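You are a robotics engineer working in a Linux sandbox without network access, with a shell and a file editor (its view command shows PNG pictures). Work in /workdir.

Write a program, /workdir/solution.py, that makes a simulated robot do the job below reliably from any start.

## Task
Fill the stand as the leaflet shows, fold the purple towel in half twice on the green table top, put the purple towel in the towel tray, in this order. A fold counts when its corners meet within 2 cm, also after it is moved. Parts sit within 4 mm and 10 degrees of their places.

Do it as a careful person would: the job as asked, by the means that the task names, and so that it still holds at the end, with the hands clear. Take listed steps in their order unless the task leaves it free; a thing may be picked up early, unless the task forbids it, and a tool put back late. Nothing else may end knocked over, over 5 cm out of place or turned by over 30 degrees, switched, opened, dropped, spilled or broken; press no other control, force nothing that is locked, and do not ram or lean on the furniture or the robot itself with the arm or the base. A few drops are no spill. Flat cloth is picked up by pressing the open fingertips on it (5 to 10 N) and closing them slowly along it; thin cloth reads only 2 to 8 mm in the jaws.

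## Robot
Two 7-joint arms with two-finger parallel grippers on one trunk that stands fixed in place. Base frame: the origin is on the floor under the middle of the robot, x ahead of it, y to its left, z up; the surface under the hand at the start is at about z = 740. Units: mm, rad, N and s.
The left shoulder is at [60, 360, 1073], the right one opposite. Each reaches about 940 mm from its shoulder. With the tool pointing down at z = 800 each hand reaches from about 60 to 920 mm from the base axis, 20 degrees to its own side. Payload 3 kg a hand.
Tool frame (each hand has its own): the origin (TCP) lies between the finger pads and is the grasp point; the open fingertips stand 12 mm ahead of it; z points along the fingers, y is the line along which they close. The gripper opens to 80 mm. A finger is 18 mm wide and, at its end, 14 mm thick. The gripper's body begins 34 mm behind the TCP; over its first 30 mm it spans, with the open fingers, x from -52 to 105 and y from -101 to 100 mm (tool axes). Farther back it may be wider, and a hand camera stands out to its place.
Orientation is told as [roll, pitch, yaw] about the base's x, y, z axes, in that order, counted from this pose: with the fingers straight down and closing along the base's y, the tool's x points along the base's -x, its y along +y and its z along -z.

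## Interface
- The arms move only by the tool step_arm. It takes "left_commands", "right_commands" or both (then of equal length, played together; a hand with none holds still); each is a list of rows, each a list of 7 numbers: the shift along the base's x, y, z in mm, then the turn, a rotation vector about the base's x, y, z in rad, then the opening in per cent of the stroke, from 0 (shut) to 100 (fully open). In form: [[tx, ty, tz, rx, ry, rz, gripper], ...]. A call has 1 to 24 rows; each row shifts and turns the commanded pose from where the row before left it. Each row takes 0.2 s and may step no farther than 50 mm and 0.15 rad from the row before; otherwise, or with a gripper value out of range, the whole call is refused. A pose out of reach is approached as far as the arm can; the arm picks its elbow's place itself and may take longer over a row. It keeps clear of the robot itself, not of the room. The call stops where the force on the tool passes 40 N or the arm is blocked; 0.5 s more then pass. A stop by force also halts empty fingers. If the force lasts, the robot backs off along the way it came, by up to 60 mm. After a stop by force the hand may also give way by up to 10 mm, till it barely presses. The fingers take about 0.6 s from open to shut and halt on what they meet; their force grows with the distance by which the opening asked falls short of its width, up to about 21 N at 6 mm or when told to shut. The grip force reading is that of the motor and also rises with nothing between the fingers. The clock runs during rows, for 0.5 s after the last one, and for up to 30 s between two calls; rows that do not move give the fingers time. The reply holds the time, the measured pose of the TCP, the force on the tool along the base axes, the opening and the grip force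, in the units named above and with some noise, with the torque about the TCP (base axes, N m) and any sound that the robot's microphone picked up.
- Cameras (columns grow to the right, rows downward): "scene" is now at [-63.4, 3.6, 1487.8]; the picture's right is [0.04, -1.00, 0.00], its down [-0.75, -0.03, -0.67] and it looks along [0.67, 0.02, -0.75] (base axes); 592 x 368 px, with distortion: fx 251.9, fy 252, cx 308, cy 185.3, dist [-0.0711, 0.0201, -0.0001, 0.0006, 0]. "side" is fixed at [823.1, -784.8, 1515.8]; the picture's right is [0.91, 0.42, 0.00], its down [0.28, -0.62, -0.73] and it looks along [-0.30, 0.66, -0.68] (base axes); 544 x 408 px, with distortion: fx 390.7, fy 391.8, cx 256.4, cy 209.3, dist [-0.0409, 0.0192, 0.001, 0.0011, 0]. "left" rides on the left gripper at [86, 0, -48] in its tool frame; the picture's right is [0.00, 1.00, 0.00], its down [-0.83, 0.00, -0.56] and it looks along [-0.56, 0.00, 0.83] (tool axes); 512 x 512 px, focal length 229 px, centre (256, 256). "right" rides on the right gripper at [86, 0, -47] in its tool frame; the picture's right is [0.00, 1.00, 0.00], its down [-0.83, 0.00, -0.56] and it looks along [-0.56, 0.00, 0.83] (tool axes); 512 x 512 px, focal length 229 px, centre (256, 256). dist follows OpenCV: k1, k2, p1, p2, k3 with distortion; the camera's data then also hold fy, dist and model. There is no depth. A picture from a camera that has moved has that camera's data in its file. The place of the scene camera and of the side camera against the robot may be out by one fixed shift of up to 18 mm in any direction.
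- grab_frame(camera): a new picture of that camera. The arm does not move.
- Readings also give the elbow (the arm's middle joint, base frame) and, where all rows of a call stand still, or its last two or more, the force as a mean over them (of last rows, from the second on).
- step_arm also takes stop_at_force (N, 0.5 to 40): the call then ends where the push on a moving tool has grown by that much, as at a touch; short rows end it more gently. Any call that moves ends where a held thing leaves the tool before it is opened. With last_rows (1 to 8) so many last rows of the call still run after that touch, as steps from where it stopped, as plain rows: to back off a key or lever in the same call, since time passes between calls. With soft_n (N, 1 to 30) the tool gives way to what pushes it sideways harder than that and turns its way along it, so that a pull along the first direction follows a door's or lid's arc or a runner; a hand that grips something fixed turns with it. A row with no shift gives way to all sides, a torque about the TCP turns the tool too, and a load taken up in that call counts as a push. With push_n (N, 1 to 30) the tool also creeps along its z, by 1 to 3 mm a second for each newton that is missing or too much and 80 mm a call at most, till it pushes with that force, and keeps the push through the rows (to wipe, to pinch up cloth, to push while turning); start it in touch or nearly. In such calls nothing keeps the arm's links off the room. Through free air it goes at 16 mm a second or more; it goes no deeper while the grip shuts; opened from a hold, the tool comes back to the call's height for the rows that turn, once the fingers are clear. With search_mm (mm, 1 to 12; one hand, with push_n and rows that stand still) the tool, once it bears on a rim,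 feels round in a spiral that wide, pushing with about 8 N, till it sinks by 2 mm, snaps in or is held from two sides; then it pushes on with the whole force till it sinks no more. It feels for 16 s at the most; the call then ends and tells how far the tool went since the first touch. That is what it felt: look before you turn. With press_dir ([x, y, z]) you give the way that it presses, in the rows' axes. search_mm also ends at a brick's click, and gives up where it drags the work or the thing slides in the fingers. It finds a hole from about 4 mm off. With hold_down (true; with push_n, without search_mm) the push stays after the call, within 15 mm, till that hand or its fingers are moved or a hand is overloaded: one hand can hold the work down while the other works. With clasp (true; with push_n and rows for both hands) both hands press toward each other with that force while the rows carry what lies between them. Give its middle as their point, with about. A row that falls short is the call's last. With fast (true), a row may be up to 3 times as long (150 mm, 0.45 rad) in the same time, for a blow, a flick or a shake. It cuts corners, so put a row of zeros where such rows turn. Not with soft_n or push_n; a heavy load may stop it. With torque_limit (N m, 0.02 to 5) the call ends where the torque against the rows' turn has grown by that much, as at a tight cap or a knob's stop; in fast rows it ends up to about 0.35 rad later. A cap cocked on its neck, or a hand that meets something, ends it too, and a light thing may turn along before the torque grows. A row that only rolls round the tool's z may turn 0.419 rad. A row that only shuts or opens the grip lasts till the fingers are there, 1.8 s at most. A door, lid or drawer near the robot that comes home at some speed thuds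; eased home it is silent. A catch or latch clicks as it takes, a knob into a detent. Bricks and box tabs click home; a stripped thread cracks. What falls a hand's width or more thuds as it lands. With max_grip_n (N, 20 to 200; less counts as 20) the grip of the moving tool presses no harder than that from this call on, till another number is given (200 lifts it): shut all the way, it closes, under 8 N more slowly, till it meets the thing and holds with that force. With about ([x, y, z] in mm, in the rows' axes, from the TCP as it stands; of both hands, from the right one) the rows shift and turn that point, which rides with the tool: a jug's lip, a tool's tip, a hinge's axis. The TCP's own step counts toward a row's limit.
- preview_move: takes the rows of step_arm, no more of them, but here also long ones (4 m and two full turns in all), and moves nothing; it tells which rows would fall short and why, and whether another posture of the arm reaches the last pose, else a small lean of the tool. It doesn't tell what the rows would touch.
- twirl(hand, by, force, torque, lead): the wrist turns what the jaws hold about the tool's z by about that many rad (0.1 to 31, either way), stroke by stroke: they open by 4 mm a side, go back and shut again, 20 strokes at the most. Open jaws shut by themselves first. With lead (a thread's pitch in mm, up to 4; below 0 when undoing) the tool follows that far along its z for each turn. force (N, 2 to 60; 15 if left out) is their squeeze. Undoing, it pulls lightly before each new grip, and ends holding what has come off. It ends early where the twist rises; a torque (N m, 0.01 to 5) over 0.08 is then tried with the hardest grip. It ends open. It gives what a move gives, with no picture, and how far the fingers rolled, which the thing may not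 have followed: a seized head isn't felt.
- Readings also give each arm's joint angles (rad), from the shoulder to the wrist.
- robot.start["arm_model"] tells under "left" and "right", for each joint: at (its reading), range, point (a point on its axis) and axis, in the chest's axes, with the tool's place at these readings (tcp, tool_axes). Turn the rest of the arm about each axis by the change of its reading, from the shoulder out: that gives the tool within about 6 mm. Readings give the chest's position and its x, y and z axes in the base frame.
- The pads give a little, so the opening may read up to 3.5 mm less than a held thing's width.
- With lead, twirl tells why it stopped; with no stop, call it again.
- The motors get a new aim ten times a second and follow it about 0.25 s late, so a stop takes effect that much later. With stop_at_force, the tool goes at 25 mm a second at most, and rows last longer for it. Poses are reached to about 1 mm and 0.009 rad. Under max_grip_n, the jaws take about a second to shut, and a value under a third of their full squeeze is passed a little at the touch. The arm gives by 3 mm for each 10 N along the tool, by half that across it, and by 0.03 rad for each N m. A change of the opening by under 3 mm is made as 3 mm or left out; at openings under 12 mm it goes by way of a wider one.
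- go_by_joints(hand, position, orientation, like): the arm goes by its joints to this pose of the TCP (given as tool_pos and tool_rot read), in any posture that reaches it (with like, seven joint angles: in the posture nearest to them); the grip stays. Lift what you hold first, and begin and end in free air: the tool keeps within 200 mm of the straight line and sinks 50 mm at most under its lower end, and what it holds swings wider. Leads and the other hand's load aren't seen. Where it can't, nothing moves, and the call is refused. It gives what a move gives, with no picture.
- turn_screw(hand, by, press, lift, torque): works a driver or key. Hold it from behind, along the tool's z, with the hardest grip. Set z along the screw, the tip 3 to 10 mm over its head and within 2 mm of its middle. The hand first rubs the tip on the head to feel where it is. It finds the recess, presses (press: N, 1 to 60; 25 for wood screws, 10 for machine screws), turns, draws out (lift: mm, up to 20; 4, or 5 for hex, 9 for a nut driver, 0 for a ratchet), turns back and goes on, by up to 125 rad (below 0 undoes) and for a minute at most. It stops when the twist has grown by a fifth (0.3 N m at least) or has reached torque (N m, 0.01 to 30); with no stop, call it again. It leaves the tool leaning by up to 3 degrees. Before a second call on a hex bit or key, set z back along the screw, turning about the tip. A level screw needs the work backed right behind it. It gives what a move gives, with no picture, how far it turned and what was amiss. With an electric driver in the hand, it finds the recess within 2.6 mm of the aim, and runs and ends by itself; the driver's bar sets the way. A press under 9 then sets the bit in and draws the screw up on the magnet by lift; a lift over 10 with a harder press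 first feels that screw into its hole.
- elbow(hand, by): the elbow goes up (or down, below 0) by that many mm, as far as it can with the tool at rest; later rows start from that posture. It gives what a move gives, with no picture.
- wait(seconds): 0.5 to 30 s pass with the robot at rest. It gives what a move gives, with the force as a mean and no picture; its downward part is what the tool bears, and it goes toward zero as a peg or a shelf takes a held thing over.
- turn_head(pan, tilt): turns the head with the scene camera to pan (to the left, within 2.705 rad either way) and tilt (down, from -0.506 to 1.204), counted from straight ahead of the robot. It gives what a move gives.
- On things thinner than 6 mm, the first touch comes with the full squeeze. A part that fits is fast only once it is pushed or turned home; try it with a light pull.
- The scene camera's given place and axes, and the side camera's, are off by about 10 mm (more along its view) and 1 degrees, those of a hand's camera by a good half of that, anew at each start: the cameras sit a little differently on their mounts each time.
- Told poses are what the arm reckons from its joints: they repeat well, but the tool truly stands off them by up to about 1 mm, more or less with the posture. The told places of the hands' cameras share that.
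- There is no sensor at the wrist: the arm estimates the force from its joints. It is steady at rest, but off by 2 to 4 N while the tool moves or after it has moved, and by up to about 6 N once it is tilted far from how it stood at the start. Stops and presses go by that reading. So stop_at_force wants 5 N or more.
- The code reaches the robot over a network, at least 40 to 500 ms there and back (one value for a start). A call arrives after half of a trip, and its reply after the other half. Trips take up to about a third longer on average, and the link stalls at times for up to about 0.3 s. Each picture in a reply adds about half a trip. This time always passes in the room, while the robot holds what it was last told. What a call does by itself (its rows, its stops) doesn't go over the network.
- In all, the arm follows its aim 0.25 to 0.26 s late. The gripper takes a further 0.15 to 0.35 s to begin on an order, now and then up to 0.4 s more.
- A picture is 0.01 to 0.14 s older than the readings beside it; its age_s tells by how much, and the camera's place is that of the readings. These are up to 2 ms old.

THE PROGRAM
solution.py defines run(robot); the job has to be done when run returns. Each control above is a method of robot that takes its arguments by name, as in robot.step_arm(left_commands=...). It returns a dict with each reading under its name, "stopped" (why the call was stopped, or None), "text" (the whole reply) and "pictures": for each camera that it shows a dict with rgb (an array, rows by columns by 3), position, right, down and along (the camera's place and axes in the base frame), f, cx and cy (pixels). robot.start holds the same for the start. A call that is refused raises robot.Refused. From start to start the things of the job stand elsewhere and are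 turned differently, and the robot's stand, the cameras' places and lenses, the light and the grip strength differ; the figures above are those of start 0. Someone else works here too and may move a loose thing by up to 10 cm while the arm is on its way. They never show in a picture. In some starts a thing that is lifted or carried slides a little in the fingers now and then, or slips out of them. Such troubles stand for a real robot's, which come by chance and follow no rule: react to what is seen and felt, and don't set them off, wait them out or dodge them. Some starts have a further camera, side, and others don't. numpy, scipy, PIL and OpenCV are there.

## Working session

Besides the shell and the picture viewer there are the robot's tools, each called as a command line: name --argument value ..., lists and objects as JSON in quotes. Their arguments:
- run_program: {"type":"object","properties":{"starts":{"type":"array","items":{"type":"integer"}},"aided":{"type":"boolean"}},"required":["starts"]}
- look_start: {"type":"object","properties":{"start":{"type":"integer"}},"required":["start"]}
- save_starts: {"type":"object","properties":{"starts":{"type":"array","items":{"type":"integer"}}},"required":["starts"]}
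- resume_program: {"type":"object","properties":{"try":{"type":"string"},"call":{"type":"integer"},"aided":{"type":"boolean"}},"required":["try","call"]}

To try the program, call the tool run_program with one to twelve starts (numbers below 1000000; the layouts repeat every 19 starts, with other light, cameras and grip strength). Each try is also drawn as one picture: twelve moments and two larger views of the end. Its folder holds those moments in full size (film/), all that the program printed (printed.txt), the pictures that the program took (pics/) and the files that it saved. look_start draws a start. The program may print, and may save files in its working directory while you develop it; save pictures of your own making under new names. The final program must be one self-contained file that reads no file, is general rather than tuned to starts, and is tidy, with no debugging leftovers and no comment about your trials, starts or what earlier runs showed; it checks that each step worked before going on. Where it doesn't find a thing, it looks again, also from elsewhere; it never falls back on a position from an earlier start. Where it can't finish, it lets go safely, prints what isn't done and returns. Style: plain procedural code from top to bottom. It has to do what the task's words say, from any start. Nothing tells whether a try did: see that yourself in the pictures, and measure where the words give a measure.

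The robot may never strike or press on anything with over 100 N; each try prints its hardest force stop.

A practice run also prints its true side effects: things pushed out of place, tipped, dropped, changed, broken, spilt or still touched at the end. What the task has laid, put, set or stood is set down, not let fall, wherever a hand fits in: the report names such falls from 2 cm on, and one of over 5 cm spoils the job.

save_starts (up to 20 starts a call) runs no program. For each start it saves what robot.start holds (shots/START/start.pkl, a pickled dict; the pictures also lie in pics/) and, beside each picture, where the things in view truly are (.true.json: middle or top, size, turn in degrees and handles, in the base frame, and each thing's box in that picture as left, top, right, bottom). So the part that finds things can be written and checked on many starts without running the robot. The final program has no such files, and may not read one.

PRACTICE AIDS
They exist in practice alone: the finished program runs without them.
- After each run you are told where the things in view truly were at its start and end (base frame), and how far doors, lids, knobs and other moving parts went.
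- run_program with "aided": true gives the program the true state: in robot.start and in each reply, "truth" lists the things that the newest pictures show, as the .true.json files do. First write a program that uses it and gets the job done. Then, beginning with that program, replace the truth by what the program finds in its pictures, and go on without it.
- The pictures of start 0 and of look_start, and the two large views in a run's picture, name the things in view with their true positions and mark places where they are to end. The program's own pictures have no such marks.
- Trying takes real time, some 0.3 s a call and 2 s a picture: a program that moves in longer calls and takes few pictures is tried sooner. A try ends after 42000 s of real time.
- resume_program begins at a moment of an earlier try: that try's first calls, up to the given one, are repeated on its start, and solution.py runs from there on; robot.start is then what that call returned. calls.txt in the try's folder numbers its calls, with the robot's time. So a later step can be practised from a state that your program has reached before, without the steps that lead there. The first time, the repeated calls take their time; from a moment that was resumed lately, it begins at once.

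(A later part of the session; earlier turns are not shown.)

```bash
cd /workdir && cat src/p1_move.py src/p2_see.py
```

```text
"""Fill the guest stand, fold the purple towel twice and lay it in the towel tray.

Lengths are in mm and angles in rad, in the robot's base frame. A tool pose is
[x, y, z, yaw, pitch, roll]; the place of a thing on the table is [x, y, yaw].
"""
from itertools import permutations
from types import SimpleNamespace

import cv2
import numpy as np
from scipy.ndimage import binary_dilation, binary_fill_holes, gaussian_filter1d, map_coordinates, minimum_filter1d
from scipy.optimize import least_squares
from scipy.spatial.transform import Rotation

TABLE = 740.0
HANDS = ("left", "right")
SIDE = {"left": 1, "right": -1}
OTHER = {"left": "right", "right": "left"}
TOOL_DOWN = np.diag([-1.0, 1.0, -1.0])
CAMERA_IN_TOOL = np.array([86.0, 0.0, -48.0])
STROKE = 80.0
TRAVEL = TABLE + 135


class Unfinished(Exception):
    """A step could not be done."""


# ---------------------------------------------------------------- geometry

def unit(vector):
    return vector / max(np.linalg.norm(vector), 1e-9)


def heading(angle):
    return np.array([np.cos(angle), np.sin(angle)])


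def bearing(vector):
    return float(np.arctan2(vector[1], vector[0]))


def near_angle(angle, reference, period=2 * np.pi):
    """The angle, shifted by whole periods to lie nearest to the reference."""
    return reference + (angle - reference + period / 2) % period - period / 2


def turned(points, yaw):
    """Points (2-D or 3-D) turned about the vertical."""
    points = np.array(points, float)
    cos, sin = np.cos(yaw), np.sin(yaw)
    points[..., :2] = points[..., :2] @ np.array([[cos, sin], [-sin, cos]])
    return points


def placed(points, place):
    """Points of a thing's own frame, in the base frame when it stands at the place."""
    points = turned(points, place[2])
    points[..., :2] += place[:2]
    return points


def at_height(points, z):
    points = np.asarray(points, float)
    return np.concatenate([points, np.full(points.shape[:-1] + (1,), z)], axis=-1)


def lattice(*axes):
    return np.stack(np.meshgrid(*axes, indexing="ij"), axis=-1).reshape(-1, len(axes)).astype(float)


def pose_at(xy, z, yaw, pitch=0.0, roll=0.0):
    return np.array([xy[0], xy[1], z, yaw, pitch, roll], float)


def raised(pose, by):
    return pose + np.array([0, 0, by, 0, 0, 0])


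def at_level(pose, z):
    return raised(pose, z - pose[2])


def tool_axes(pose):
    return Rotation.from_euler("xyz", pose[[5, 4, 3]]).as_matrix() @ TOOL_DOWN


# ---------------------------------------------------------------- the arms

def shoulder(hand):
    return np.array([60.0, 360.0 * SIDE[hand], 1073.0])


def middle_yaw(hand, xy):
    """The tool's yaw with the last joint in the middle of its range."""
    return bearing(xy[:2] - shoulder(hand)[:2]) - SIDE[hand] * np.pi / 4


def wrist_yaw(hand, xy, yaw):
    return near_angle(yaw, middle_yaw(hand, xy))


def reach_margin(hand, pose):
    """How far the wrist is from being stretched out or folded up; below 0 is out of reach."""
    along = tool_axes(pose)[:, 2]
    back = shoulder(hand) - (pose[:3] - 207 * along)
    distance = np.hypot(back @ along, np.linalg.norm(back - (back @ along) * along) - 88)
    return min(712 - distance, distance - 215)


def tool_pose(bot, hand):
    roll, pitch, yaw = bot.reply[hand + "_tool_rot"]
    last_joint = bot.reply[hand + "_joint angles"][6]
    position = np.array(bot.reply[hand + "_tool_pos"], float)
    expected = middle_yaw(hand, position) + SIDE[hand] * (last_joint + np.pi / 4)
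    return np.r_[position, near_angle(yaw, expected), pitch, roll]


def finger_gap(bot, hand):
    return bot.reply[hand + "_finger_gap"]


def rows_along(start, poses, openings):
    """The rows of step_arm that lead from the start through the poses."""
    rows = []
    for pose, opening in zip(poses, openings):
        turn = Rotation.from_matrix(tool_axes(pose) @ tool_axes(start).T).as_rotvec()
        rows.append([float(v) for v in (*(pose[:3] - start[:3]), *turn, 100 * opening / STROKE)])
        start = pose
    return rows


def send(bot, rows, **options):
    """Play each hand's rows; tells whether all of them ran."""
    count = len(next(iter(rows.values())))
    for hand in rows:
        bot.opening[hand] = rows[hand][-1][6] * STROKE / 100
    for first in range(0, count, 24):
        commands = {hand + "_commands": rows[hand][first:first + 24] for hand in rows}
        bot.reply = bot.robot.step_arm(**commands, **options)
        if bot.reply["stopped"]:
            return False
    return True


def move(bot, ways, step=45.0, opening=None, **options):
    """Lead each hand in `ways` through its pose or poses, starting and ending gently."""
    ways = {hand: np.vstack([tool_pose(bot, hand), way]) for hand, way in ways.items()}
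    legs = np.max([np.maximum(np.linalg.norm(np.diff(way[:, :3], axis=0), axis=1) / step,
                              np.linalg.norm(np.diff(way[:, 3:], axis=0), axis=1) / 0.125)
                   for way in ways.values()], axis=0)
    marks = np.r_[0, np.cumsum(legs + 1e-6)]
    if marks[-1] > 2.1:
        speeds = np.r_[0.35, 0.7, np.ones(int(np.ceil(marks[-1] - 2.1))), 0.7, 0.35]
    else:
        speeds = np.ones(int(np.ceil(marks[-1])))
    times = np.cumsum(speeds) / speeds.sum() * marks[-1]
    rows = {}
    for hand, way in ways.items():
        poses = np.array([np.interp(times, marks, column) for column in way.T]).T
        gap = bot.opening[hand] if opening is None else opening
        rows[hand] = rows_along(way[0], poses, [gap] * len(poses))
    return send(bot, rows, **options)


def set_fingers(bot, hands, openings, **options):
    rows = [[0.0] * 6 + [100 * float(opening) / STROKE] for opening in openings]
    return send(bot, {hand: rows for hand in hands}, **options)


def arrived(bot, hand, pose, within=4.0):
    now = tool_pose(bot, hand)
    return np.linalg.norm(now[:3] - pose[:3]) < within and np.abs(now[3:] - pose[3:]).max() < 0.05


def can_follow(bot, hand, way):
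    """Asks the robot whether the hand can go through the poses from where it is."""
    way = np.vstack([tool_pose(bot, hand), way])
    poses = [a + (b - a) * share for a, b in zip(way, way[1:]) for share in (0.34, 0.67, 1.0)]
    rows = rows_along(way[0], poses, [bot.opening[hand]] * len(poses))
    try:
        return "fall short" not in bot.robot.preview_move(**{hand + "_commands": rows})["text"]
    except bot.robot.Refused:
        return False


def straighten(bot, hand, pose):
    """Go by the joints to a pose in free air, with the elbow up and a little outward."""
    azimuth = bearing(pose[:2] - shoulder(hand)[:2])
    last_joint = SIDE[hand] * (pose[3] - azimuth)
    like = [-SIDE[hand] * azimuth, 0.2, 0.0, 1.9, 0.0, 1.1, float(np.clip(last_joint, -3.5, 2.0))]
    orientation = [float(pose[5]), float(pose[4]), near_angle(float(pose[3]), 0.0)]
    try:
        bot.reply = bot.robot.go_by_joints(hand=hand, position=[float(v) for v in pose[:3]],
                                           orientation=orientation, like=like)
    except bot.robot.Refused:
        return False
    return arrived(bot, hand, pose)


def rest_pose(hand):
    return pose_at((360, 540 * SIDE[hand]), 1090, 0.0)


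def travel(bot, goals, level=TRAVEL, opening=None):
    """Take empty hands up, across and down to their goals."""
    ways = {}
    for hand, goal in goals.items():
        now = tool_pose(bot, hand)
        ways[hand] = [at_level(now, max(now[2], level)), at_level(goal, max(goal[2], level)), goal]
    move(bot, ways, opening=opening)
    for hand, goal in goals.items():
        if not arrived(bot, hand, goal):
            move(bot, {hand: ways[hand][1:]})
    return all(arrived(bot, hand, goal) for hand, goal in goals.items())


# ---------------------------------------------------------------- pictures

# A pixel's tone is log(red / green), log(blue / green) and log(green), counted from the table's.
GREEN, WHITE, WOOD, PINK, PURPLE, ORANGE, YELLOW, BLUE, GREY = (1 << bit for bit in range(9))
PALETTE = {GREEN: (0.0, 0.0), WHITE: (0.17, 0.07), WOOD: (0.38, -0.30), PINK: (0.45, 0.15),
           PURPLE: (0.45, 0.48), ORANGE: (0.74, -0.64), YELLOW: (0.29, -0.90), BLUE: (-0.32, 0.48)}
ANY = 511
# Mixes of red, green and blue that grow across an edge.
BRIGHTER, DARKER, LESS_RED, LESS_PALE = (0.6, 0.4, 0.0), (-0.7, -0.3, 0.0), (-1.0, 1.0, 0.0), (0.0, -0.5, -0.5)


def read_picture(bot, hand, picture):
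    rgb = cv2.GaussianBlur(np.asarray(picture["rgb"], np.float32), (0, 0), 0.7)
    logs = np.log(rgb + 6)
    tone = np.dstack([logs[..., 0] - logs[..., 1], logs[..., 2] - logs[..., 1], logs[..., 1]])
    sparse = tone[::4, ::4].reshape(-1, 3)
    green = sparse[(sparse[:, 0] < 0) & (sparse[:, 0] - sparse[:, 1] < 0.3) & (sparse[:, 1] < -0.05)
                   & (sparse[:, 0] + sparse[:, 1] < -0.24) & (sparse[:, 2] > 3.8)]
    if len(green) > 600:
        bot.table_tone[hand] = np.median(green, axis=0)
    tone -= bot.table_tone[hand]
    distances = [(tone[..., 0] - a) ** 2 + (tone[..., 1] - b) ** 2 for a, b in PALETTE.values()]
    colour = np.array(list(PALETTE), np.uint16)[np.argmin(distances, axis=0)]
    colour[(colour == WHITE) & (tone[..., 2] < -0.35)] = GREY
    pose, half_gap = tool_pose(bot, hand), finger_gap(bot, hand) / 2
    own_outline = np.array([(12, half_gap, 15), (-10, half_gap - 3, 12), (25, 0, -34)]) @ tool_axes(pose).T + pose[:3]
    view = SimpleNamespace(hand=hand, rgb=rgb, tone=tone, colour=colour, focal=float(picture["f"]),
                           centre=np.array([picture["cx"], picture["cy"]], float) - 0.5, own_outline=own_outline,
                           told_origin=np.array(picture["position"], float),
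                           told_axes=np.array([picture[k] for k in ("right", "down", "along")], float))
    return correct_view(view, bot.mount_error[hand])


def correct_view(view, error):
    """Apply the mount error of the camera: a shift in mm and a turn in mrad, in its own axes."""
    view.origin = view.told_origin + error[:3] @ view.told_axes
    view.axes = Rotation.from_rotvec(error[3:] / 1000).as_matrix() @ view.told_axes
    return view


def look(bot, hand):
    return read_picture(bot, hand, bot.robot.grab_frame(camera=hand)["pictures"][hand])


def project(view, points):
    local = (points - view.origin) @ view.axes.T
    return view.focal * local[..., :2] / np.maximum(local[..., 2:], 1e-3) + view.centre


def in_sight(view, pixels):
    """Which pixels lie in the picture, clear of the hand's own fingers and body."""
    fingertip, pad, body = project(view, view.own_outline)
    aside = np.abs(pixels[..., 0] - view.centre[0])
    last_row = np.where(aside < pad[0] - view.centre[0] - abs(body[0] - view.centre[0]),
                        min(body[1], 2 * view.centre[1] - 1), fingertip[1] - 4)
    return (aside < view.centre[0] - 1) & (pixels[..., 1] >= 1) & (pixels[..., 1] <= last_row)


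def colours_at(view, points):
    """The colour seen toward each point; 0 where the point is not in sight."""
    pixels = project(view, points)
    seen = in_sight(view, pixels)
    index = np.where(seen[..., None], pixels + 0.5, 0).astype(int)
    return view.colour[index[..., 1], index[..., 0]] * seen


def table_points(view, z=TABLE):
    """For each pixel, the x and y at which its ray comes down to this height."""
    rows, columns = np.indices(view.colour.shape)
    rays = at_height((np.dstack([columns, rows]) - view.centre) / view.focal, 1.0) @ view.axes
    return view.origin[:2] + rays[..., :2] * (z - view.origin[2]) / np.minimum(rays[..., 2:], -1e-3)


def viewpoint(target, yaw, pitch, distance, right=0.0, down=-0.2):
    """The tool pose whose camera has the target at this distance and place in the picture."""
    pose = pose_at((0, 0), 0, yaw, pitch)
    ray = unit(np.array([-0.56 - 0.83 * down, right, 0.83 - 0.56 * down]))
    pose[:3] = target - tool_axes(pose) @ (CAMERA_IN_TOOL + distance * ray)
    return pose


# ---------------------------------------------------------------- shapes of the things

def circle(radius, z, count, centre=(0, 0)):
    """Points of a level circle and their outward normals."""
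    normals = at_height(heading(np.arange(count) * 2 * np.pi / count).T, 0)
    return at_height(centre, TABLE + z) + radius * normals, normals


def rectangle(x0, x1, y0, y1, z, count, sides=range(4)):
    """Points on the sides of a level rectangle and their outward normals."""
    corners = np.array([(x1, y0), (x1, y1), (x0, y1), (x0, y0), (x1, y0)], float)
    shares = np.linspace(0.12, 0.88, count)[:, None]
    points = [corners[i] + shares * (corners[i + 1] - corners[i]) for i in sides]
    normals = [np.tile(heading(i * np.pi / 2), (count, 1)) for i in sides]
    return at_height(np.vstack(points), TABLE + z), at_height(np.vstack(normals), 0)


def facing_up(points):
    points = np.atleast_2d(np.array(points, float))
    return points, np.tile([0.0, 0.0, 1.0], (len(points), 1))


def surface(patches, turns=0.0):
    """A thing's look: points, normals and the colours they may show, and the turns to try."""
    return SimpleNamespace(points=np.vstack([p for (p, _), _ in patches]),
                           normals=np.vstack([n for (_, n), _ in patches]),
                           colours=np.concatenate([[c] * len(p) for (p, _), c in patches]).astype(np.uint16),
                           turns=np.atleast_1d(turns))


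def outline(inner=(), outer=()):
    """A thing's edges: points, normals and the mix that grows outward across each.

    An outer edge counts only where the wall under it is hidden.
    """
    pieces = [*inner, *outer]
    points = np.vstack([p for (p, _), _ in pieces])
    return SimpleNamespace(points=points, normals=np.vstack([n for (_, n), _ in pieces]),
                           mixes=np.vstack([[mix] * len(p) for (p, _), mix in pieces]),
                           inner=np.arange(len(points)) < sum(len(p) for (p, _), _ in inner))


def column(radius, height):
    """Points all over an upright cylinder."""
    return np.vstack([circle(radius, z, int(radius) + 4)[0] for z in np.arange(height, 0, -14)])


ALL_ROUND = np.arange(-np.pi, np.pi, np.pi / 24)
HALF_ROUND = ALL_ROUND[12:36]
STAND_TOP = TABLE + 22
STAND_FLOOR = TABLE + 6
BEAKER_HOLE = (0.0, 63.5)
BOTTLE_HOLES = {ORANGE: (-43.0, -6.5), BLUE: (0.0, -6.5), YELLOW: (43.0, -6.5)}
SOAP_DISH = (0.0, -65.3)

STAND = SimpleNamespace(
    name="stand",
    look=surface([(facing_up(lattice([0, -56, -28, 28, 56], [22, 30], [STAND_TOP])), WOOD),
                  (facing_up(lattice([-56, -38, 38, 56], [50, 70, 90], [STAND_TOP])), WOOD),
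                  (facing_up(lattice([-56, -20, 20, 56], [-55, -72, -90], [STAND_FLOOR])), WOOD | PINK),
                  (facing_up(circle(5, 17, 8, BOTTLE_HOLES[BLUE])[0]), BLUE | GREY | WHITE),
                  (facing_up(rectangle(-76, 76, -109, 109, 12, 7)[0]), ANY - WOOD)], ALL_ROUND),
    edges=outline(inner=[(circle(25.7, 22, 36, BEAKER_HOLE), BRIGHTER),
                         *((circle(14.4, 22, 20, hole), BRIGHTER) for hole in BOTTLE_HOLES.values()),
                         (rectangle(-34.4, 34.4, -88.8, -41.7, 14, 8), BRIGHTER)],
                  outer=[(rectangle(-64, 64, -34, 97.5, 22, 16, range(3)), LESS_RED)]),
    hull=np.vstack([lattice(np.linspace(-64, 64, 12), np.linspace(-34, 98, 12), [STAND_TOP]),
                    rectangle(-38, 38, -92, -38, 14, 9)[0], rectangle(-64, 64, -98, -34, 6, 12)[0]]))

TRAY_FLOOR = TABLE + 4
TRAY = SimpleNamespace(
    name="tray",
    look=surface([(facing_up(lattice([0, -60, 60], [0, -100, 100], [TRAY_FLOOR])), WHITE | GREY | PURPLE),
                  (facing_up(rectangle(-100, 100, -140, 140, 15, 8)[0]), WHITE | GREY),
                  (facing_up(rectangle(-122, 122, -162, 162, 15, 8)[0]), GREEN | PURPLE)], HALF_ROUND),
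    edges=outline(outer=[(rectangle(-110, 110, -150, 150, 25, 30), DARKER)]),
    hull=np.vstack([rectangle(-110, 110, -150, 150, 25, 20)[0], lattice([-108, 108], [-148, 148], [TABLE + 25])]))


def on_leaflet(across, up):
    """Points of the leaning leaflet, from the middle of its lower edge."""
    spots = lattice(across, up)
    return np.c_[0.47 * spots[:, 1], spots[:, 0], TABLE + 0.88 * spots[:, 1]]


LEAFLET = SimpleNamespace(
    name="leaflet",
    look=surface([(facing_up(on_leaflet(np.linspace(-200, 200, 20), [7])), WHITE),
                  (facing_up(on_leaflet([-202, 202], [20, 40, 70, 100, 140, 180, 230, 280])), WHITE),
                  (facing_up(lattice([-8], np.linspace(-200, 200, 20), [TABLE])), GREEN),
                  (facing_up(lattice([0, 5, 10], [-220, 220], [TABLE])), GREEN)], np.linspace(-0.5, 0.5, 11)),
    hull=np.vstack([on_leaflet(np.linspace(-212, 212, 29), np.linspace(0, 302, 21)),
                    lattice(np.linspace(0, 195, 14), [-212, 212], [TABLE + 5])]))


def round_part(name, hint, upright, lying, edges, hull, width, grip_height, seat):
    """A part that stands on a round foot. When it lies, its top points along its x."""
    height, radius = hull[:, 2].max() - TABLE, width / 2
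    laid_hull = np.c_[hull[:, 2] - TABLE - height / 2, hull[:, 1], TABLE + radius - hull[:, 0]]
    return SimpleNamespace(
        name=name, hint=hint, seat=seat,
        upright=SimpleNamespace(look=upright, edges=edges, hull=hull, height=height, grip_height=grip_height,
                                holds=[(0.0, 0.0, width)]),
        lying=SimpleNamespace(look=lying, edges=None, hull=laid_hull, height=width, grip_height=radius + 3.5,
                              holds=[(np.pi, height / 2 - grip_height, width), (0.0, 0.0, width)]))


def bottle(name, colour):
    cap = np.vstack([[0, 0, TABLE + 76], circle(5.5, 76, 8)[0]])
    hint = surface([(facing_up(circle(10, z, 6)[0]), colour) for z in (6, 13, 52)])
    upright = surface([(facing_up(cap), WHITE), (facing_up(circle(12, 56, 12)[0]), colour),
                       (circle(13.3, 8, 12), colour), (circle(13.3, 34, 8), WHITE | GREY),
                       (facing_up(circle(17, 76, 8)[0]), ANY - WHITE)])
    lying = surface([(facing_up(lattice([-6, 4, -14, 28, 35], [0, -5, 5], [TABLE + 23])), WHITE | GREY),
                     (facing_up(lattice([-35, -28, -22, 14, 18], [0, -8, 8], [TABLE + 24])), colour),
                     (facing_up(rectangle(-43, 43, -18, 18, 13, 4)[0]), ANY - colour - WHITE)], ALL_ROUND)
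    return round_part(name, hint, upright, lying, outline(outer=[(circle(9, 76, 28), LESS_PALE)]),
                      np.vstack([column(13.5, 60), circle(9, 76, 12)[0]]), 27.0, 50.0, BOTTLE_HOLES[colour])


def beaker():
    hint = surface([(facing_up(circle(radius, 35, 10)[0]), WHITE | GREY) for radius in (14, 21)])
    upright = surface([(facing_up(circle(24.2, 75, 20)[0]), WHITE), (facing_up(circle(9, 75, 8)[0]), GREY | GREEN),
                       (facing_up(circle(15, 75, 8)[0]), GREY | WHITE), (circle(25, 40, 8), WHITE | GREY),
                       (facing_up(circle(33, 75, 16)[0]), GREEN | GREY | PURPLE | WOOD)])
    lying = surface([(facing_up(lattice([0, -17, 17, -34, 34], [0, -15, 15], [TABLE + 46])), WHITE),
                     (facing_up(rectangle(-42, 42, -30, 30, 35, 5)[0]), GREEN | PURPLE | WOOD)], HALF_ROUND)
    edges = outline(inner=[(circle(22.9, 75, 36), BRIGHTER)], outer=[(circle(25.7, 75, 36), DARKER)])
    return round_part("beaker", hint, upright, lying, edges, column(25.7, 75), 51.0, 56.0, BEAKER_HOLE)


def soap():
    look = surface([(facing_up(lattice([0, -27, 27], [0, -16, 16], [TABLE + 22])), PINK),
                    (facing_up(rectangle(-28, 28, -17, 17, 22, 4)[0]), PINK),
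                    (facing_up(rectangle(-39, 39, -28, 28, 11, 4)[0]), ANY - PINK)], HALF_ROUND)
    holds = [(turn, offset, 64.0) for turn in (np.pi / 2, -np.pi / 2) for offset in (0.0, -7.0)]
    upright = SimpleNamespace(look=look, edges=outline(outer=[(rectangle(-32, 32, -21, 21, 18, 12), LESS_RED)]),
                              hull=lattice(np.linspace(-32, 32, 7), np.linspace(-21, 21, 5), [TABLE + 22]),
                              height=22.0, grip_height=23.0, holds=holds + [(0.0, 0.0, 42.0), (np.pi, 0.0, 42.0)])
    return SimpleNamespace(name="soap", hint=surface([(facing_up(circle(14, 20, 12)[0]), PINK)]), seat=SOAP_DISH,
                           upright=upright, lying=None)


def leaflet_parts():
    """The parts, in the order of the leaflet's steps."""
    return [beaker(), bottle("shampoo", ORANGE), bottle("bath foam", BLUE), bottle("lotion", YELLOW), soap()]


# ---------------------------------------------------------------- finding things

def likeness(views, shape, spots, yaw, lift=0.0):
    """For each spot, the share of the shape's points in sight that show their colour there."""
    normals = turned(shape.normals, yaw)
    points = turned(shape.points, yaw)[None] + at_height(spots, lift)[:, None]
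    hits, seen = np.zeros(len(spots)), np.zeros(len(spots))
    for view in views:
        colours = colours_at(view, points)
        colours[np.einsum("spk,pk->sp", view.origin - points, normals) <= 0] = 0
        hits += np.count_nonzero(colours & shape.colours, axis=1)
        seen += np.count_nonzero(colours, axis=1)
    return hits / np.maximum(seen, 0.6 * len(shape.points))


def find(views, shape, spots, spacing, lift=0.0):
    """The place among the spots where the shape fits the views best, and its likeness."""
    if len(shape.turns) > 1:
        middles = at_height(spots, shape.points[0, 2] + lift)
        spots = spots[np.any([colours_at(view, middles) > GREEN for view in views], axis=0)]
    if not len(spots):
        return np.zeros(3), 0.0
    scores = np.array([likeness(views, shape, spots, yaw, lift) for yaw in shape.turns])
    turn, spot = np.unravel_index(scores.argmax(), scores.shape)
    steps = np.linspace(-1.5, 1.5, 9)
    turns = shape.turns[turn] + (steps * 0.09 if len(shape.turns) > 1 else np.zeros(1))
    spots = spots[spot] + lattice(steps * spacing, steps * spacing)
    scores = np.array([likeness(views, shape, spots, yaw, lift) for yaw in turns])
    turn, spot = np.nonzero(scores >= scores.max() - 0.02)
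    return np.r_[spots[spot].mean(axis=0), turns[turn].mean()], scores.max()


def spots_round(xy, reach, spacing):
    steps = np.arange(-reach, reach + 1, spacing)
    return np.asarray(xy[:2]) + lattice(steps, steps)


def trace_edges(view, edges, place, reach, lift=0.0):
    """Where the edges show in the view: which were found, their pixels and normals there."""
    points = placed(edges.points, place) + [0, 0, lift]
    normals = turned(edges.normals, place[2])
    pixels = project(view, points)
    along = project(view, points + np.cross(normals, [0, 0, 1])) - pixels
    across = along[:, ::-1] * [-1, 1] / np.linalg.norm(along, axis=1, keepdims=True)
    across *= np.sign(np.sum((project(view, points + normals) - pixels) * across, axis=1, keepdims=True))
    offsets = np.arange(-reach - 1, reach + 1.01, 0.5)
    probes = pixels[:, None] + across[:, None] * offsets[:, None]
    values = sum(map_coordinates(view.rgb[..., k], [probes[..., 1], probes[..., 0]], order=1, mode="nearest")
                 * edges.mixes[:, k:k + 1] for k in range(3))
    slope = values[:, 2:] - values[:, :-2]
    peak = np.argmax(slope[:, 1:-1], axis=1) + 1
    before, best, after = (slope[np.arange(len(peak)), peak + k] for k in (-1, 0, 1))
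    shift = offsets[peak + 1] + np.clip((before - after) / np.minimum(before - 2 * best + after, -1e-6), -2, 2) / 4
    wall_hidden = np.sum((view.origin - points) * normals, axis=1) < 0
    found = (best > 3) & in_sight(view, pixels) & (edges.inner | wall_hidden)
    return found, (pixels + across * shift[:, None])[found], across[found]


def edge_errors(view, edges, place, lift, traced):
    found, pixels, across = traced
    return np.sum((project(view, placed(edges.points[found], place) + [0, 0, lift]) - pixels) * across, axis=1)


def fit_edges(view, edges, place, lift=0.0, loose_height=False):
    """The place refined on the edges in the view, the height shift, and the share of edges that agree."""
    guess = np.r_[place, lift]
    stiffness = np.array([0.01, 0.01, 0.5, 0.02 if loose_height else 100.0])
    for reach in (9, 6, 3, 2):
        traced = trace_edges(view, edges, guess[:3], reach, guess[3])
        if traced[0].sum() < 12:
            return place, lift, 0.0
        start = np.r_[guess[:3], lift]
        guess = least_squares(lambda v: np.r_[edge_errors(view, edges, v[:3], v[3], traced), (v - start) * stiffness],
                              guess, loss="cauchy", f_scale=reach / 5, x_scale=[1, 1, 0.01, 1]).x
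    agree = np.abs(edge_errors(view, edges, guess[:3], guess[3], traced)) < 0.7
    return guess[:3], guess[3], agree.sum() / len(edges.points)


def calibrate(bot, views, thing):
    """Find how a hand's camera truly sits, from its views of a thing; tells whether that worked."""
    def errors(values):
        misses = [edge_errors(correct_view(view, values[4:]), thing.edges, values[:3], values[3], edges)
                  for view, edges in traced]
        return np.concatenate(misses + [values[4:] * (0.06, 0.06, 0.02, 0.03, 0.03, 0.03), values[3:4]])

    values = np.r_[thing.place, np.zeros(7)]
    for lifts, reach in (((0, -10, 10, -20, 20), 32), ((0,), 8)):
        traced = []
        for view in views:
            rough = [(*find([view], thing.look, spots_round(values, reach, 8), 6, lift), lift) for lift in lifts]
            place, _, lift = max(rough, key=lambda found: found[1])
            place, lift, agree = fit_edges(view, thing.edges, place, lift, loose_height=True)
            place[2] = near_angle(place[2], thing.place[2], np.pi)
            if agree > 0.3:
                traced.append((view, trace_edges(view, thing.edges, place, 2, lift)))
        if len(traced) < 4:
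            return False
        values = least_squares(errors, values, loss="soft_l1", f_scale=0.5).x
        values = least_squares(errors, values, loss="cauchy", f_scale=0.4).x
        views = [correct_view(view, values[4:]) for view in views]
    if np.median(np.abs(errors(values))) > 0.35:
        return False
    thing.place, bot.mount_error[views[0].hand] = values[:3], values[4:]
    return True
```

```bash
cd /workdir && cat src/p3_stand.py src/p9_run.py src/dev.py
```

```text
# ---------------------------------------------------------------- the table and what is on it

SURVEYS = (((380, 330), (560, 210)), ((340, 480), (480, 300), (640, 200)), ((420, 220), (600, 400)))


def survey(bot, spots):
    """Pictures of the whole table, from both hands."""
    views = []
    for x, y in spots:
        travel(bot, {hand: pose_at((x, y * SIDE[hand]), 1130, 0.0, 0.15) for hand in HANDS}, opening=STROKE)
        views += [look(bot, hand) for hand in HANDS]
    return views


def find_table(views):
    """The lowest and highest x and y of the green top."""
    xs, ys = np.arange(100, 1100, 8), np.arange(-1000, 1000, 8)
    spots = at_height(lattice(xs, ys), TABLE)
    green = np.any([colours_at(view, spots) == GREEN for view in views], axis=0).reshape(len(xs), len(ys))
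    green = cv2.morphologyEx(green.astype(np.uint8), cv2.MORPH_OPEN, np.ones((5, 5), np.uint8))
    top = spots[largest_patch(green).ravel(), :2]
    return np.percentile(top, [0.1, 99.9], axis=0) if len(top) else None


def largest_patch(mask):
    count, labels, stats, _ = cv2.connectedComponentsWithStats(mask.astype(np.uint8))
    return labels == 1 + np.argmax(stats[1:, cv2.CC_STAT_AREA]) if count > 1 else labels > 0


def inside(spots, place, half_x, half_y):
    """Which spots lie in a rectangle about the place."""
    return np.all(np.abs(turned(spots - place[:2], -place[2])) < (half_x, half_y), axis=-1)


def table_spots(scene, spacing, margin=0.0):
    (x0, y0), (x1, y1) = scene.table
    return lattice(np.arange(x0 + margin, x1 - margin, spacing), np.arange(y0 + margin, y1 - margin, spacing))


def open_spots(scene, spacing, margin=0.0):
    """Spots of the table off the stand, the tray and the leaflet."""
    spots = table_spots(scene, spacing, margin)
    behind_edge = placed([150, 0], scene.leaflet.place)
    return spots[~(inside(spots, scene.stand.place, 64 + margin, 98 + margin)
                   | inside(spots, scene.tray.place, 110 + margin, 150 + margin)
                   | inside(spots, np.r_[behind_edge, scene.leaflet.place[2]], 150 + margin, 210 + margin))]


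def find_furnishings(scene, views):
    """Note where the table, the stand, the tray and the leaflet are; tells whether all were seen."""
    scene.table = find_table(views)
    if scene.table is None:
        return False
    spots = table_spots(scene, 10)
    for thing, least, size in ((scene.tray, 0.75, (130, 170)), (scene.stand, 0.7, (70, 100)),
                               (scene.leaflet, 0.7, (0, 0))):
        thing.place, score = find(views, thing.look, spots, 10)
        if score < least:
            return False
        spots = spots[~inside(spots, thing.place, *size)]
    return True


def find_loose_parts(scene, views):
    """Note roughly where the parts are that aren't in the stand yet."""
    for view in views:
        points = table_points(view)
        view.colour[np.any((points < scene.table[0] + 12) | (points > scene.table[1] - 12), axis=-1)] = 0
        for thing in (scene.leaflet, scene.tray):
            hull = placed(thing.hull, thing.place)
            pixels = project(view, hull[(hull - view.origin) @ view.axes[2] > 50])
            if len(pixels):
                cv2.fillConvexPoly(view.colour, cv2.convexHull(pixels.astype(np.int32)), 0)
    spots = open_spots(scene, 6, 10)
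    for part in scene.parts:
        if not part.seated:
            place, score = find(views, part.hint, spots, 6)
            part.place = place if score > 0.1 else None
    spots = at_height(open_spots(scene, 12), TABLE + 20)
    colours = np.array([colours_at(view, spots) for view in views])
    scene.towel = spots[2 * np.sum(colours == PURPLE, axis=0) > np.count_nonzero(colours, axis=0)]


def obstacles(scene, *without):
    """Points on the things that a hand has to keep clear of."""
    hulls = [(thing, thing.hull) for thing in (scene.stand, scene.tray, scene.leaflet)]
    hulls += [(part, part.stance.hull + [0, 0, SEAT_DEPTH * part.seated]) for part in scene.parts]
    return np.vstack([placed(hull, thing.place) for thing, hull in hulls
                      if thing.place is not None and not any(thing is other for other in without)])


def clearance(pose, gap, points):
    """The least distance of the hand from the points; below 0 where they meet."""
    local = (points - pose[:3]) @ tool_axes(pose)
    local[:, 1] = np.abs(local[:, 1])
    boxes = np.array([[(-9, gap / 2, -6), (9, gap / 2 + 16, 12)], [(-11, gap / 2, -34), (11, gap / 2 + 25, -6)],
                      [(-52, -101, -130), (52, 101, -34)], [(52, -32, -130), (107, 32, -34)],
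                      [(-70, -70, -280), (70, 70, -130)]])
    beyond = np.maximum(boxes[:, :1] - local, local - boxes[:, 1:])
    return (np.linalg.norm(np.maximum(beyond, 0), axis=2) + np.minimum(beyond.max(axis=2), 0)).min(initial=np.inf)


def can_take(hand, pose):
    """Whether the pose lies within the hand's reach and the turn of its wrist."""
    return reach_margin(hand, pose) > 0 and abs(pose[3] - middle_yaw(hand, pose)) < 2.6


def calibration_poses(scene, hand, thing, distance):
    """Free poses from which the hand's camera sees the thing in many ways."""
    target, points = at_height(thing.place[:2], STAND_TOP), obstacles(scene)
    poses = []
    for turn, pitch, nearer in ((1.7, 0.4, 0.92), (0.8, 0.0, 1.0), (0.0, 0.55, 0.83), (-0.8, 0.0, 1.0),
                                (-1.6, 0.55, 0.72), (-2.3, 0.1, 1.0)):
        yaw = middle_yaw(hand, target) + SIDE[hand] * turn
        tries = [viewpoint(target, yaw, pitch * share, distance * (1 + (nearer - 1) * share))
                 for share in (1.0, 0.6, 0.3)]
        poses += [pose for pose in tries if can_take(hand, pose) and clearance(pose, STROKE, points) > 35
                  and pose[2] > TRAVEL - 10][:1]
    return poses


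def calibrate_cameras(bot, scene):
    """Calibrate the left camera on the stand and the right one on the tray."""
    targets = {"left": (scene.stand, 240), "right": (scene.tray, 340)}
    poses = {hand: calibration_poses(scene, hand, *target) for hand, target in targets.items()}
    views = {hand: [] for hand in targets}
    while any(poses.values()):
        goals = {hand: poses[hand].pop() for hand in poses if poses[hand]}
        travel(bot, goals, level=TABLE + 190)
        for hand in goals:
            views[hand].append(look(bot, hand))
    return all([calibrate(bot, views[hand], thing) for hand, (thing, _) in targets.items()])


def look_round(bot, scene):
    """Find everything on the table and calibrate the cameras."""
    for spots in SURVEYS:
        views = survey(bot, spots)
        if find_furnishings(scene, views):
            if calibrate_cameras(bot, scene):
                views = [correct_view(view, bot.mount_error[view.hand]) for view in views]
                scene.table = find_table(views)
                scene.leaflet.place = find(views, LEAFLET.look, spots_round(scene.leaflet.place, 30, 5), 5)[0]
                find_loose_parts(scene, views)
                return
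    raise Unfinished("the stand, the tray and the leaflet were not all found")


# ---------------------------------------------------------------- filling the stand

SEAT_DEPTH = STAND_FLOOR - TABLE
CARRY_LIFT = 96.0
LEANS = (0.0, 0.14, -0.14, 0.28, -0.28, 0.52, -0.52)
STAND_UP_LEAN = -0.35


def seat_of(scene, part):
    return np.r_[placed(part.seat, scene.stand.place), scene.stand.place[2]]


def is_round(part):
    return len(part.stance.look.turns) == 1


def rate_holds(place, turns, grip, gap, points):
    """The poses of the hand with this grip on a part at the place, turned in these ways, the best first.

    A grip is the hand's turn against the part, its lean, its offset and its height over the table.
    """
    grip_turn, lean, offset, height = grip
    points = points[np.linalg.norm(points[:, :2] - place[:2], axis=1) < 330]
    holds = []
    for turn in turns:
        yaw = wrist_yaw("left", place, place[2] + turn + grip_turn)
        pose = pose_at(place[:2] + offset * heading(yaw), TABLE + height, yaw, lean)
        if can_take("left", pose) and can_take("left", raised(pose, CARRY_LIFT)):
            room = clearance(pose, gap, points)
            worth = min(room, 8) + 0.2 * min(room, 20) - 0.5 * abs(yaw - middle_yaw("left", pose))
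            if room > 2:
                holds.append(SimpleNamespace(worth=worth, pose=pose, place=place + [0, 0, turn]))
    return sorted(holds, key=lambda hold: -hold.worth)


def free_spot(scene, part):
    """An open place in easy reach of the left hand, turned so that the part is easy to take there."""
    spots = open_spots(scene, 20, 60)
    spots = spots[np.abs(np.linalg.norm(spots - shoulder("left")[:2], axis=1) - 480) < 140]
    points = np.vstack([obstacles(scene, part)[::3], scene.towel])[:, :2]
    room = np.linalg.norm(spots[:, None] - points, axis=2).min(axis=1)
    spot = spots[np.argmax(np.minimum(room, 120) - 0.05 * np.linalg.norm(spots - part.place[:2], axis=1))]
    return np.r_[spot, middle_yaw("left", spot) - part.stance.holds[0][0]]


def plan_moves(scene, part, aim):
    """Ways to "seat" the part, to "stand" it up or to "shift" it to a free spot, the best first."""
    stance, any_turn = part.stance, ALL_ROUND[::2]
    at_pick = np.vstack([obstacles(scene, part), scene.towel])
    at_goal = obstacles(scene, part, scene.stand) if aim == "seat" else at_pick
    goal = seat_of(scene, part) if aim == "seat" else free_spot(scene, part)
    goal_turns = (any_turn if is_round(part) or aim == "stand" else
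                  (0.0, np.pi) if aim == "seat" else np.linspace(-1.3, 1.3, 9))
    plans = []
    for turn, offset, width in stance.holds[:1] if aim == "stand" else stance.holds:
        for lean in (STAND_UP_LEAN,) if aim == "stand" else LEANS:
            height = stance.grip_height + 3 * abs(np.sin(lean))
            grip = (turn, lean, offset, height)
            goal_grip = {"seat": (turn, lean, offset, height + SEAT_DEPTH), "shift": grip,
                         "stand": (turn, lean + np.pi / 2, 0.0, part.upright.grip_height)}[aim]
            picks = rate_holds(part.place, any_turn if is_round(part) else (0.0,), grip,
                               min(width + 24, STROKE), at_pick)
            puts = rate_holds(goal, goal_turns, goal_grip, width + 8, at_goal) if picks else []
            plans += [SimpleNamespace(aim=aim, pick=picks[0].pose, put=put.pose, place=put.place, grip=grip, width=width,
                                      worth=picks[0].worth + put.worth - 12 * abs(lean) - 0.1 * abs(offset))
                      for put in (puts[::3] if aim == "stand" else puts[:1])]
    return sorted(plans, key=lambda plan: -plan.worth)


def choose_move(bot, scene, part):
    """The best move toward the part's seat that the arm can follow."""
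    for aim in ("seat" if part.stance is part.upright else "stand", "shift"):
        for plan in plan_moves(scene, part, aim)[:8]:
            over_pick, over_put = raised(plan.pick, CARRY_LIFT), raised(plan.put, CARRY_LIFT)
            if can_follow(bot, "left", [over_pick, plan.pick, over_pick, over_put, plan.put]):
                return plan
    raise Unfinished(f"the {part.name} is out of reach")


def camera_over(target, pose, height):
    """The pose shifted so that the camera is this high straight above the target."""
    return np.r_[target + [0, 0, height] - tool_axes(pose) @ CAMERA_IN_TOOL, pose[3:]]


def measure_part(view, part):
    """Note how and exactly where the part is, near where it was last seen; tells whether it is there."""
    lift = SEAT_DEPTH * part.seated
    for stance in (part.upright,) if part.seated or not part.lying else (part.upright, part.lying):
        place, score = find([view], stance.look, spots_round(part.place, 45, 3), 3, lift)
        if stance.edges:
            place, _, agree = fit_edges(view, stance.edges, place, lift)
            score = score if agree > (0.6 if part.lying else 0.35) else 0.0
        if score > 0.68:
            part.stance, part.place = stance, place
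            return True
    return False


def inspect_part(bot, scene, part):
    """Look at the part from straight above and measure it; tells whether it is there."""
    for _ in range(2):
        target = at_height(part.place[:2], TABLE + part.upright.height + SEAT_DEPTH * part.seated)
        points, now = obstacles(scene), tool_pose(bot, "left")[3]
        poses = [camera_over(target, pose_at(target, 0, wrist_yaw("left", target, now + turn), pitch), 135)
                 for pitch in (0.0, 0.3) for turn in (0, 0.6, -0.6, 1.2, -1.2, 2.0, -2.0, 3.0)]
        poses = [at_level(pose, max(pose[2], TRAVEL - 25)) for pose in poses]
        poses = [pose for pose in poses if can_take("left", pose) and clearance(pose, STROKE, points) > 15]
        if not (poses and travel(bot, {"left": poses[0]}, opening=STROKE) and measure_part(look(bot, "left"), part)):
            return False
        if np.linalg.norm(part.place[:2] - target[:2]) < 15:
            break
    return True


def locate_part(bot, scene, part):
    """Find the part anew and measure it."""
    for spots in ((), *SURVEYS):
        if spots:
            find_loose_parts(scene, survey(bot, spots))
            travel(bot, {"right": rest_pose("right")})
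        if part.place is not None and inspect_part(bot, scene, part):
            return
    raise Unfinished(f"the {part.name} was not found")


def settle(bot, hand, pose):
    """Bring the hand to the pose as exactly as it goes."""
    for _ in range(2):
        if not arrived(bot, hand, pose, 0.7):
            move(bot, {hand: pose})


def holds(bot, plan):
    return abs(finger_gap(bot, "left") - plan.width + 1.5) < 5


def let_go(bot, plan):
    set_fingers(bot, ["left"], [plan.width + 8] * 2)
    pose = tool_pose(bot, "left")
    move(bot, {"left": at_level(pose, max(pose[2], TRAVEL))}, step=30)


def pick_part(bot, part, plan):
    """Take the part, if it still is where it was measured, and lift it."""
    above = at_level(plan.pick, TABLE + part.stance.height + 25)
    if not travel(bot, {"left": above}, opening=min(plan.width + 24, STROKE)):
        return False
    scores = likeness([look(bot, "left")], part.stance.look, spots_round(part.place, 21, 3), part.place[2])
    if scores[len(scores) // 2] < max(0.5, 0.7 * scores.max()):
        return False
    if move(bot, {"left": plan.pick}, stop_at_force=9):
        settle(bot, "left", plan.pick)
        set_fingers(bot, ["left"], [plan.width + 4, 0], max_grip_n=20)
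        if holds(bot, plan):
            move(bot, {"left": raised(plan.pick, CARRY_LIFT)}, step=30)
    if not holds(bot, plan) or bot.opening["left"]:
        let_go(bot, plan)
        return False
    return True


def measure_stand(bot, scene, pose):
    """Look at the stand with the hand turned and raised as in the pose; tells whether it is there."""
    over = at_level(camera_over(at_height(scene.stand.place[:2], STAND_TOP), pose, 0), pose[2])
    over[:2] -= 45 * heading(pose[3])
    points = obstacles(scene)
    for share in (1.0, 0.7, 0.4, 0.0):
        goal = pose + share * (over - pose)
        if can_take("left", goal) and clearance(goal, STROKE, points) > 10:
            break
    move(bot, {"left": goal}, step=30)
    view = look(bot, "left")
    for reach in (0, 130):
        place = find([view], STAND.look, spots_round(scene.stand.place, reach, 8), 8)[0] if reach else scene.stand.place
        place, _, agree = fit_edges(view, STAND.edges, place)
        if agree > 0.25:
            scene.stand.place = place
            for part in scene.parts:
                if part.seated:
                    part.place = seat_of(scene, part)
            return True
    return False


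def insert_part(bot, scene, plan):
    """Carry the held part to its seat and set it in; tells whether it went down into it."""
    planned_for = scene.stand.place
    if not (measure_stand(bot, scene, raised(plan.put, CARRY_LIFT - SEAT_DEPTH)) and holds(bot, plan)):
        return False
    home = plan.put + [0, 0, 0, near_angle(scene.stand.place[2] - planned_for[2], 0.0), 0, 0]
    home[:2] = placed(turned(plan.put[:2] - planned_for[:2], -planned_for[2]), scene.stand.place)
    over_rim = raised(home, STAND_TOP - STAND_FLOOR + 17)
    move(bot, {"left": [raised(home, CARRY_LIFT - SEAT_DEPTH), over_rim]}, step=25)
    if not holds(bot, plan):
        return False
    settle(bot, "left", over_rim)
    move(bot, {"left": raised(home, -1)}, step=4, stop_at_force=6)
    if holds(bot, plan) and tool_pose(bot, "left")[2] > home[2] + 4:
        send(bot, {"left": [[0.0] * 7] * 4}, push_n=7, search_mm=5)
    return tool_pose(bot, "left")[2] < home[2] + 11


def set_down(bot, plan, pose):
    """Carry the held part to the pose on the table and leave it there."""
    now = tool_pose(bot, "left")
    level = max(now[2], pose[2] + CARRY_LIFT)
    if move(bot, {"left": [at_level(now, level), at_level(pose, level), raised(pose, 25)]}, step=25):
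        move(bot, {"left": raised(pose, -4)}, step=5, stop_at_force=6)
    let_go(bot, plan)


def seat_part(bot, scene, part):
    """Put one part in its place in the stand and see that it sits there."""
    for _ in range(8):
        locate_part(bot, scene, part)
        plan = choose_move(bot, scene, part)
        if not pick_part(bot, part, plan):
            continue
        if plan.aim != "seat":
            set_down(bot, plan, plan.put)
            part.place = plan.place
        elif insert_part(bot, scene, plan):
            let_go(bot, plan)
            part.place, part.seated = seat_of(scene, part), True
            if inspect_part(bot, scene, part) and np.linalg.norm(part.place[:2] - seat_of(scene, part)[:2]) < 4:
                return
            part.seated = False
        elif holds(bot, plan):
            aside = rate_holds(free_spot(scene, part), ALL_ROUND, plan.grip, plan.width + 8, obstacles(scene, part))
            set_down(bot, plan, aside[0].pose if aside else plan.pick)
            part.place = aside[0].place if aside else part.place
        else:
            let_go(bot, plan)
            part.place = None
    raise Unfinished(f"the {part.name} is not in the stand")


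def fill_stand(bot, scene):
    travel(bot, {"right": rest_pose("right")})
    for part in scene.parts:
        seat_part(bot, scene, part)


# ---------------------------------------------------------------- the job

def begin(robot):
    bot = SimpleNamespace(robot=robot, reply=robot.start, opening={hand: STROKE for hand in HANDS},
                          table_tone={hand: np.array([-0.13, -0.23, 4.87]) for hand in HANDS},
                          mount_error={hand: np.zeros(6) for hand in HANDS})
    scene = SimpleNamespace(table=None, stand=STAND, tray=TRAY, leaflet=LEAFLET, parts=leaflet_parts(),
                            towel=np.zeros((0, 3)))
    for part in scene.parts:
        part.place, part.stance, part.seated = None, part.upright, False
    return bot, scene


def run(robot):
    bot, scene = begin(robot)
    try:
        look_round(bot, scene)
        fill_stand(bot, scene)
    except Unfinished as trouble:
        print("Not done:", trouble)


# ======== dev tail
import time as _time, pickle as _pickle, traceback as _tb, functools as _ft
np.set_printoptions(precision=2, suppress=True, linewidth=200)
_D = dict(t0=_time.time(), t=0.0, pics=[], truth={}, depth=0, n=0)
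def log(*a):
    with open("log.txt", "a") as f: print(f"[{_D['n']}] {_D['t']:.0f}/{_time.time()-_D['t0']:.0f}", "  " * _D['depth'], *a, file=f)
def _truth(r):
    for x in r.get('truth') or []:
        if 'centre' in x or x['name'] not in _D['truth']: _D['truth'][x['name']] = x
class _Proxy:
    def __init__(s, r): s._r = r; s.start = r.start; s.Refused = r.Refused; _truth(r.start); _D['t'] = r.start['t']
    def __getattr__(s, name):
        def call(**k):
            _D['n'] += 1
            try: r = getattr(s._r, name)(**k)
            except s._r.Refused as e:
                log('REFUSED', name, str(e)[:200]); raise
            _truth(r); _D['t'] = r.get('t', _D['t'])
            if name == 'grab_frame':
                _D['pics'].append(dict(hand=k['camera'], pic=r['pictures'][k['camera']], truth=r.get('truth'), n=_D['n'], gap=_D.get('gap', {}).get(k['camera'], 80),
                                       reply={a:b for a,b in _D['bot'].reply.items() if a not in ('pictures','truth','arm_model')}, mount=_D['bot'].mount_error.get(k['camera']) if 'bot' in _D else None))
                log('pic', len(_D['pics']) - 1, k['camera'])
            elif name == 'preview_move':
                if 'short' in r['text']: log('preview', r['text'][:220])
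            else:
                _D['gap'] = {h: r[h + '_finger_gap'] for h in HANDS}
                hs = [h for h in HANDS if h + '_commands' in k or k.get('hand') == h]
                extra = {a: b for a, b in k.items() if 'commands' not in a and name == 'step_arm'}
                log('.', name if name != 'step_arm' else len(k[hs[0] + '_commands']), extra or '', *[f"{h[0]} {r[h+'_tool_pos']} {np.array(r[h+'_tool_rot'])[::-1]} F{r[h+'_contact_force']} g{r[h+'_finger_gap']}" for h in hs], ('STOP ' + r['stopped'][:150]) if r.get('stopped') else '',
                    *[l[:200] for l in r['text'].split('\n') if 'sound' in l.lower() or 'search' in l.lower() or 'heard' in l.lower()])
            return r
        return call
def _short(v):
    if isinstance(v, SimpleNamespace):
        if hasattr(v, 'name'): return v.name
        if hasattr(v, 'robot') or hasattr(v, 'parts') or hasattr(v, 'rgb') or hasattr(v, 'points') or hasattr(v, 'mask'): return ''
        return '{' + ' '.join(f'{a}={_short(b)}' for a, b in vars(v).items()) + '}'
    if isinstance(v, np.ndarray): return str(v) if v.size <= 12 else f'<{v.shape}>'
    if isinstance(v, (list, tuple)): return '(' + ' '.join(_short(x) for x in v[:6]) + ')'
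    if isinstance(v, dict): return '{' + ' '.join(f'{a}:{_short(b)}' for a, b in v.items()) + '}'
    if isinstance(v, float): return f'{v:.2f}'
    return str(v)
def _trace(*names):
    for name in names:
        if name not in globals(): continue
        def wrap(f, name=name):
            def g(*a, **k):
                log('>', name, *[_short(x) for x in a]); _D['depth'] += 1
                try: r = f(*a, **k)
                finally: _D['depth'] -= 1
                log('<', name, _short(r)); return r
            return g
        globals()[name] = wrap(globals()[name])
def _result(*names):
    for name in names:
        if name not in globals(): continue
        def wrap(f, name=name):
            def g(*a, **k):
                t = _time.process_time(); r = f(*a, **k); log('=', name, _short(r), f'{_time.process_time()-t:.1f}s'); return r
            return g
        globals()[name] = wrap(globals()[name])
_NAMES = {'stand': 'guest stand', 'tray': 'towel tray', 'beaker': 'guest beaker', 'shampoo': 'small shampoo bottle', 'bath foam': 'small bath foam bottle', 'lotion': 'small lotion bottle', 'soap': 'guest soap'}
def _check(name, things):
    f = globals()[name]
    def g(*a, **k):
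        r = f(*a, **k)
        for th in things(*a):
            t = _D['truth'].get(_NAMES.get(th.name))
            if t and th.place is not None: log('   err', th.name, th.place[:2] - t['centre'][:2], round(float(np.degrees(near_angle(th.place[2] - np.radians(t['yaw']), 0, np.pi))), 1), 'z', t['foot_top_z'], 'tilt', t['tilt'])
        return r
    globals()[name] = g
_check('look_round', lambda b, s: [s.stand, s.tray, *s.parts]); _check('inspect_part', lambda b, s, p: [p]); _check('measure_stand', lambda b, s, p: [s.stand])
_trace('look_round', 'seat_part', 'pick_part', 'insert_part', 'set_down', 'inspect_part', 'straighten')
_result('find', 'fit_edges', 'calibrate', 'choose_move', 'find_table')
_begin = begin
def begin(robot):
    bot, scene = _begin(robot); _D['bot'], _D['scene'] = bot, scene; return bot, scene
_run = run
def run(robot):
    try: (globals().get('dev_run') or _run)(_Proxy(robot))
    except Exception: log(_tb.format_exc()); print(_tb.format_exc()[-600:])
    finally:
        log('mount', _D['bot'].mount_error if 'bot' in _D else '')
        _pickle.dump(_D['pics'], open('pics.pkl', 'wb'))
```

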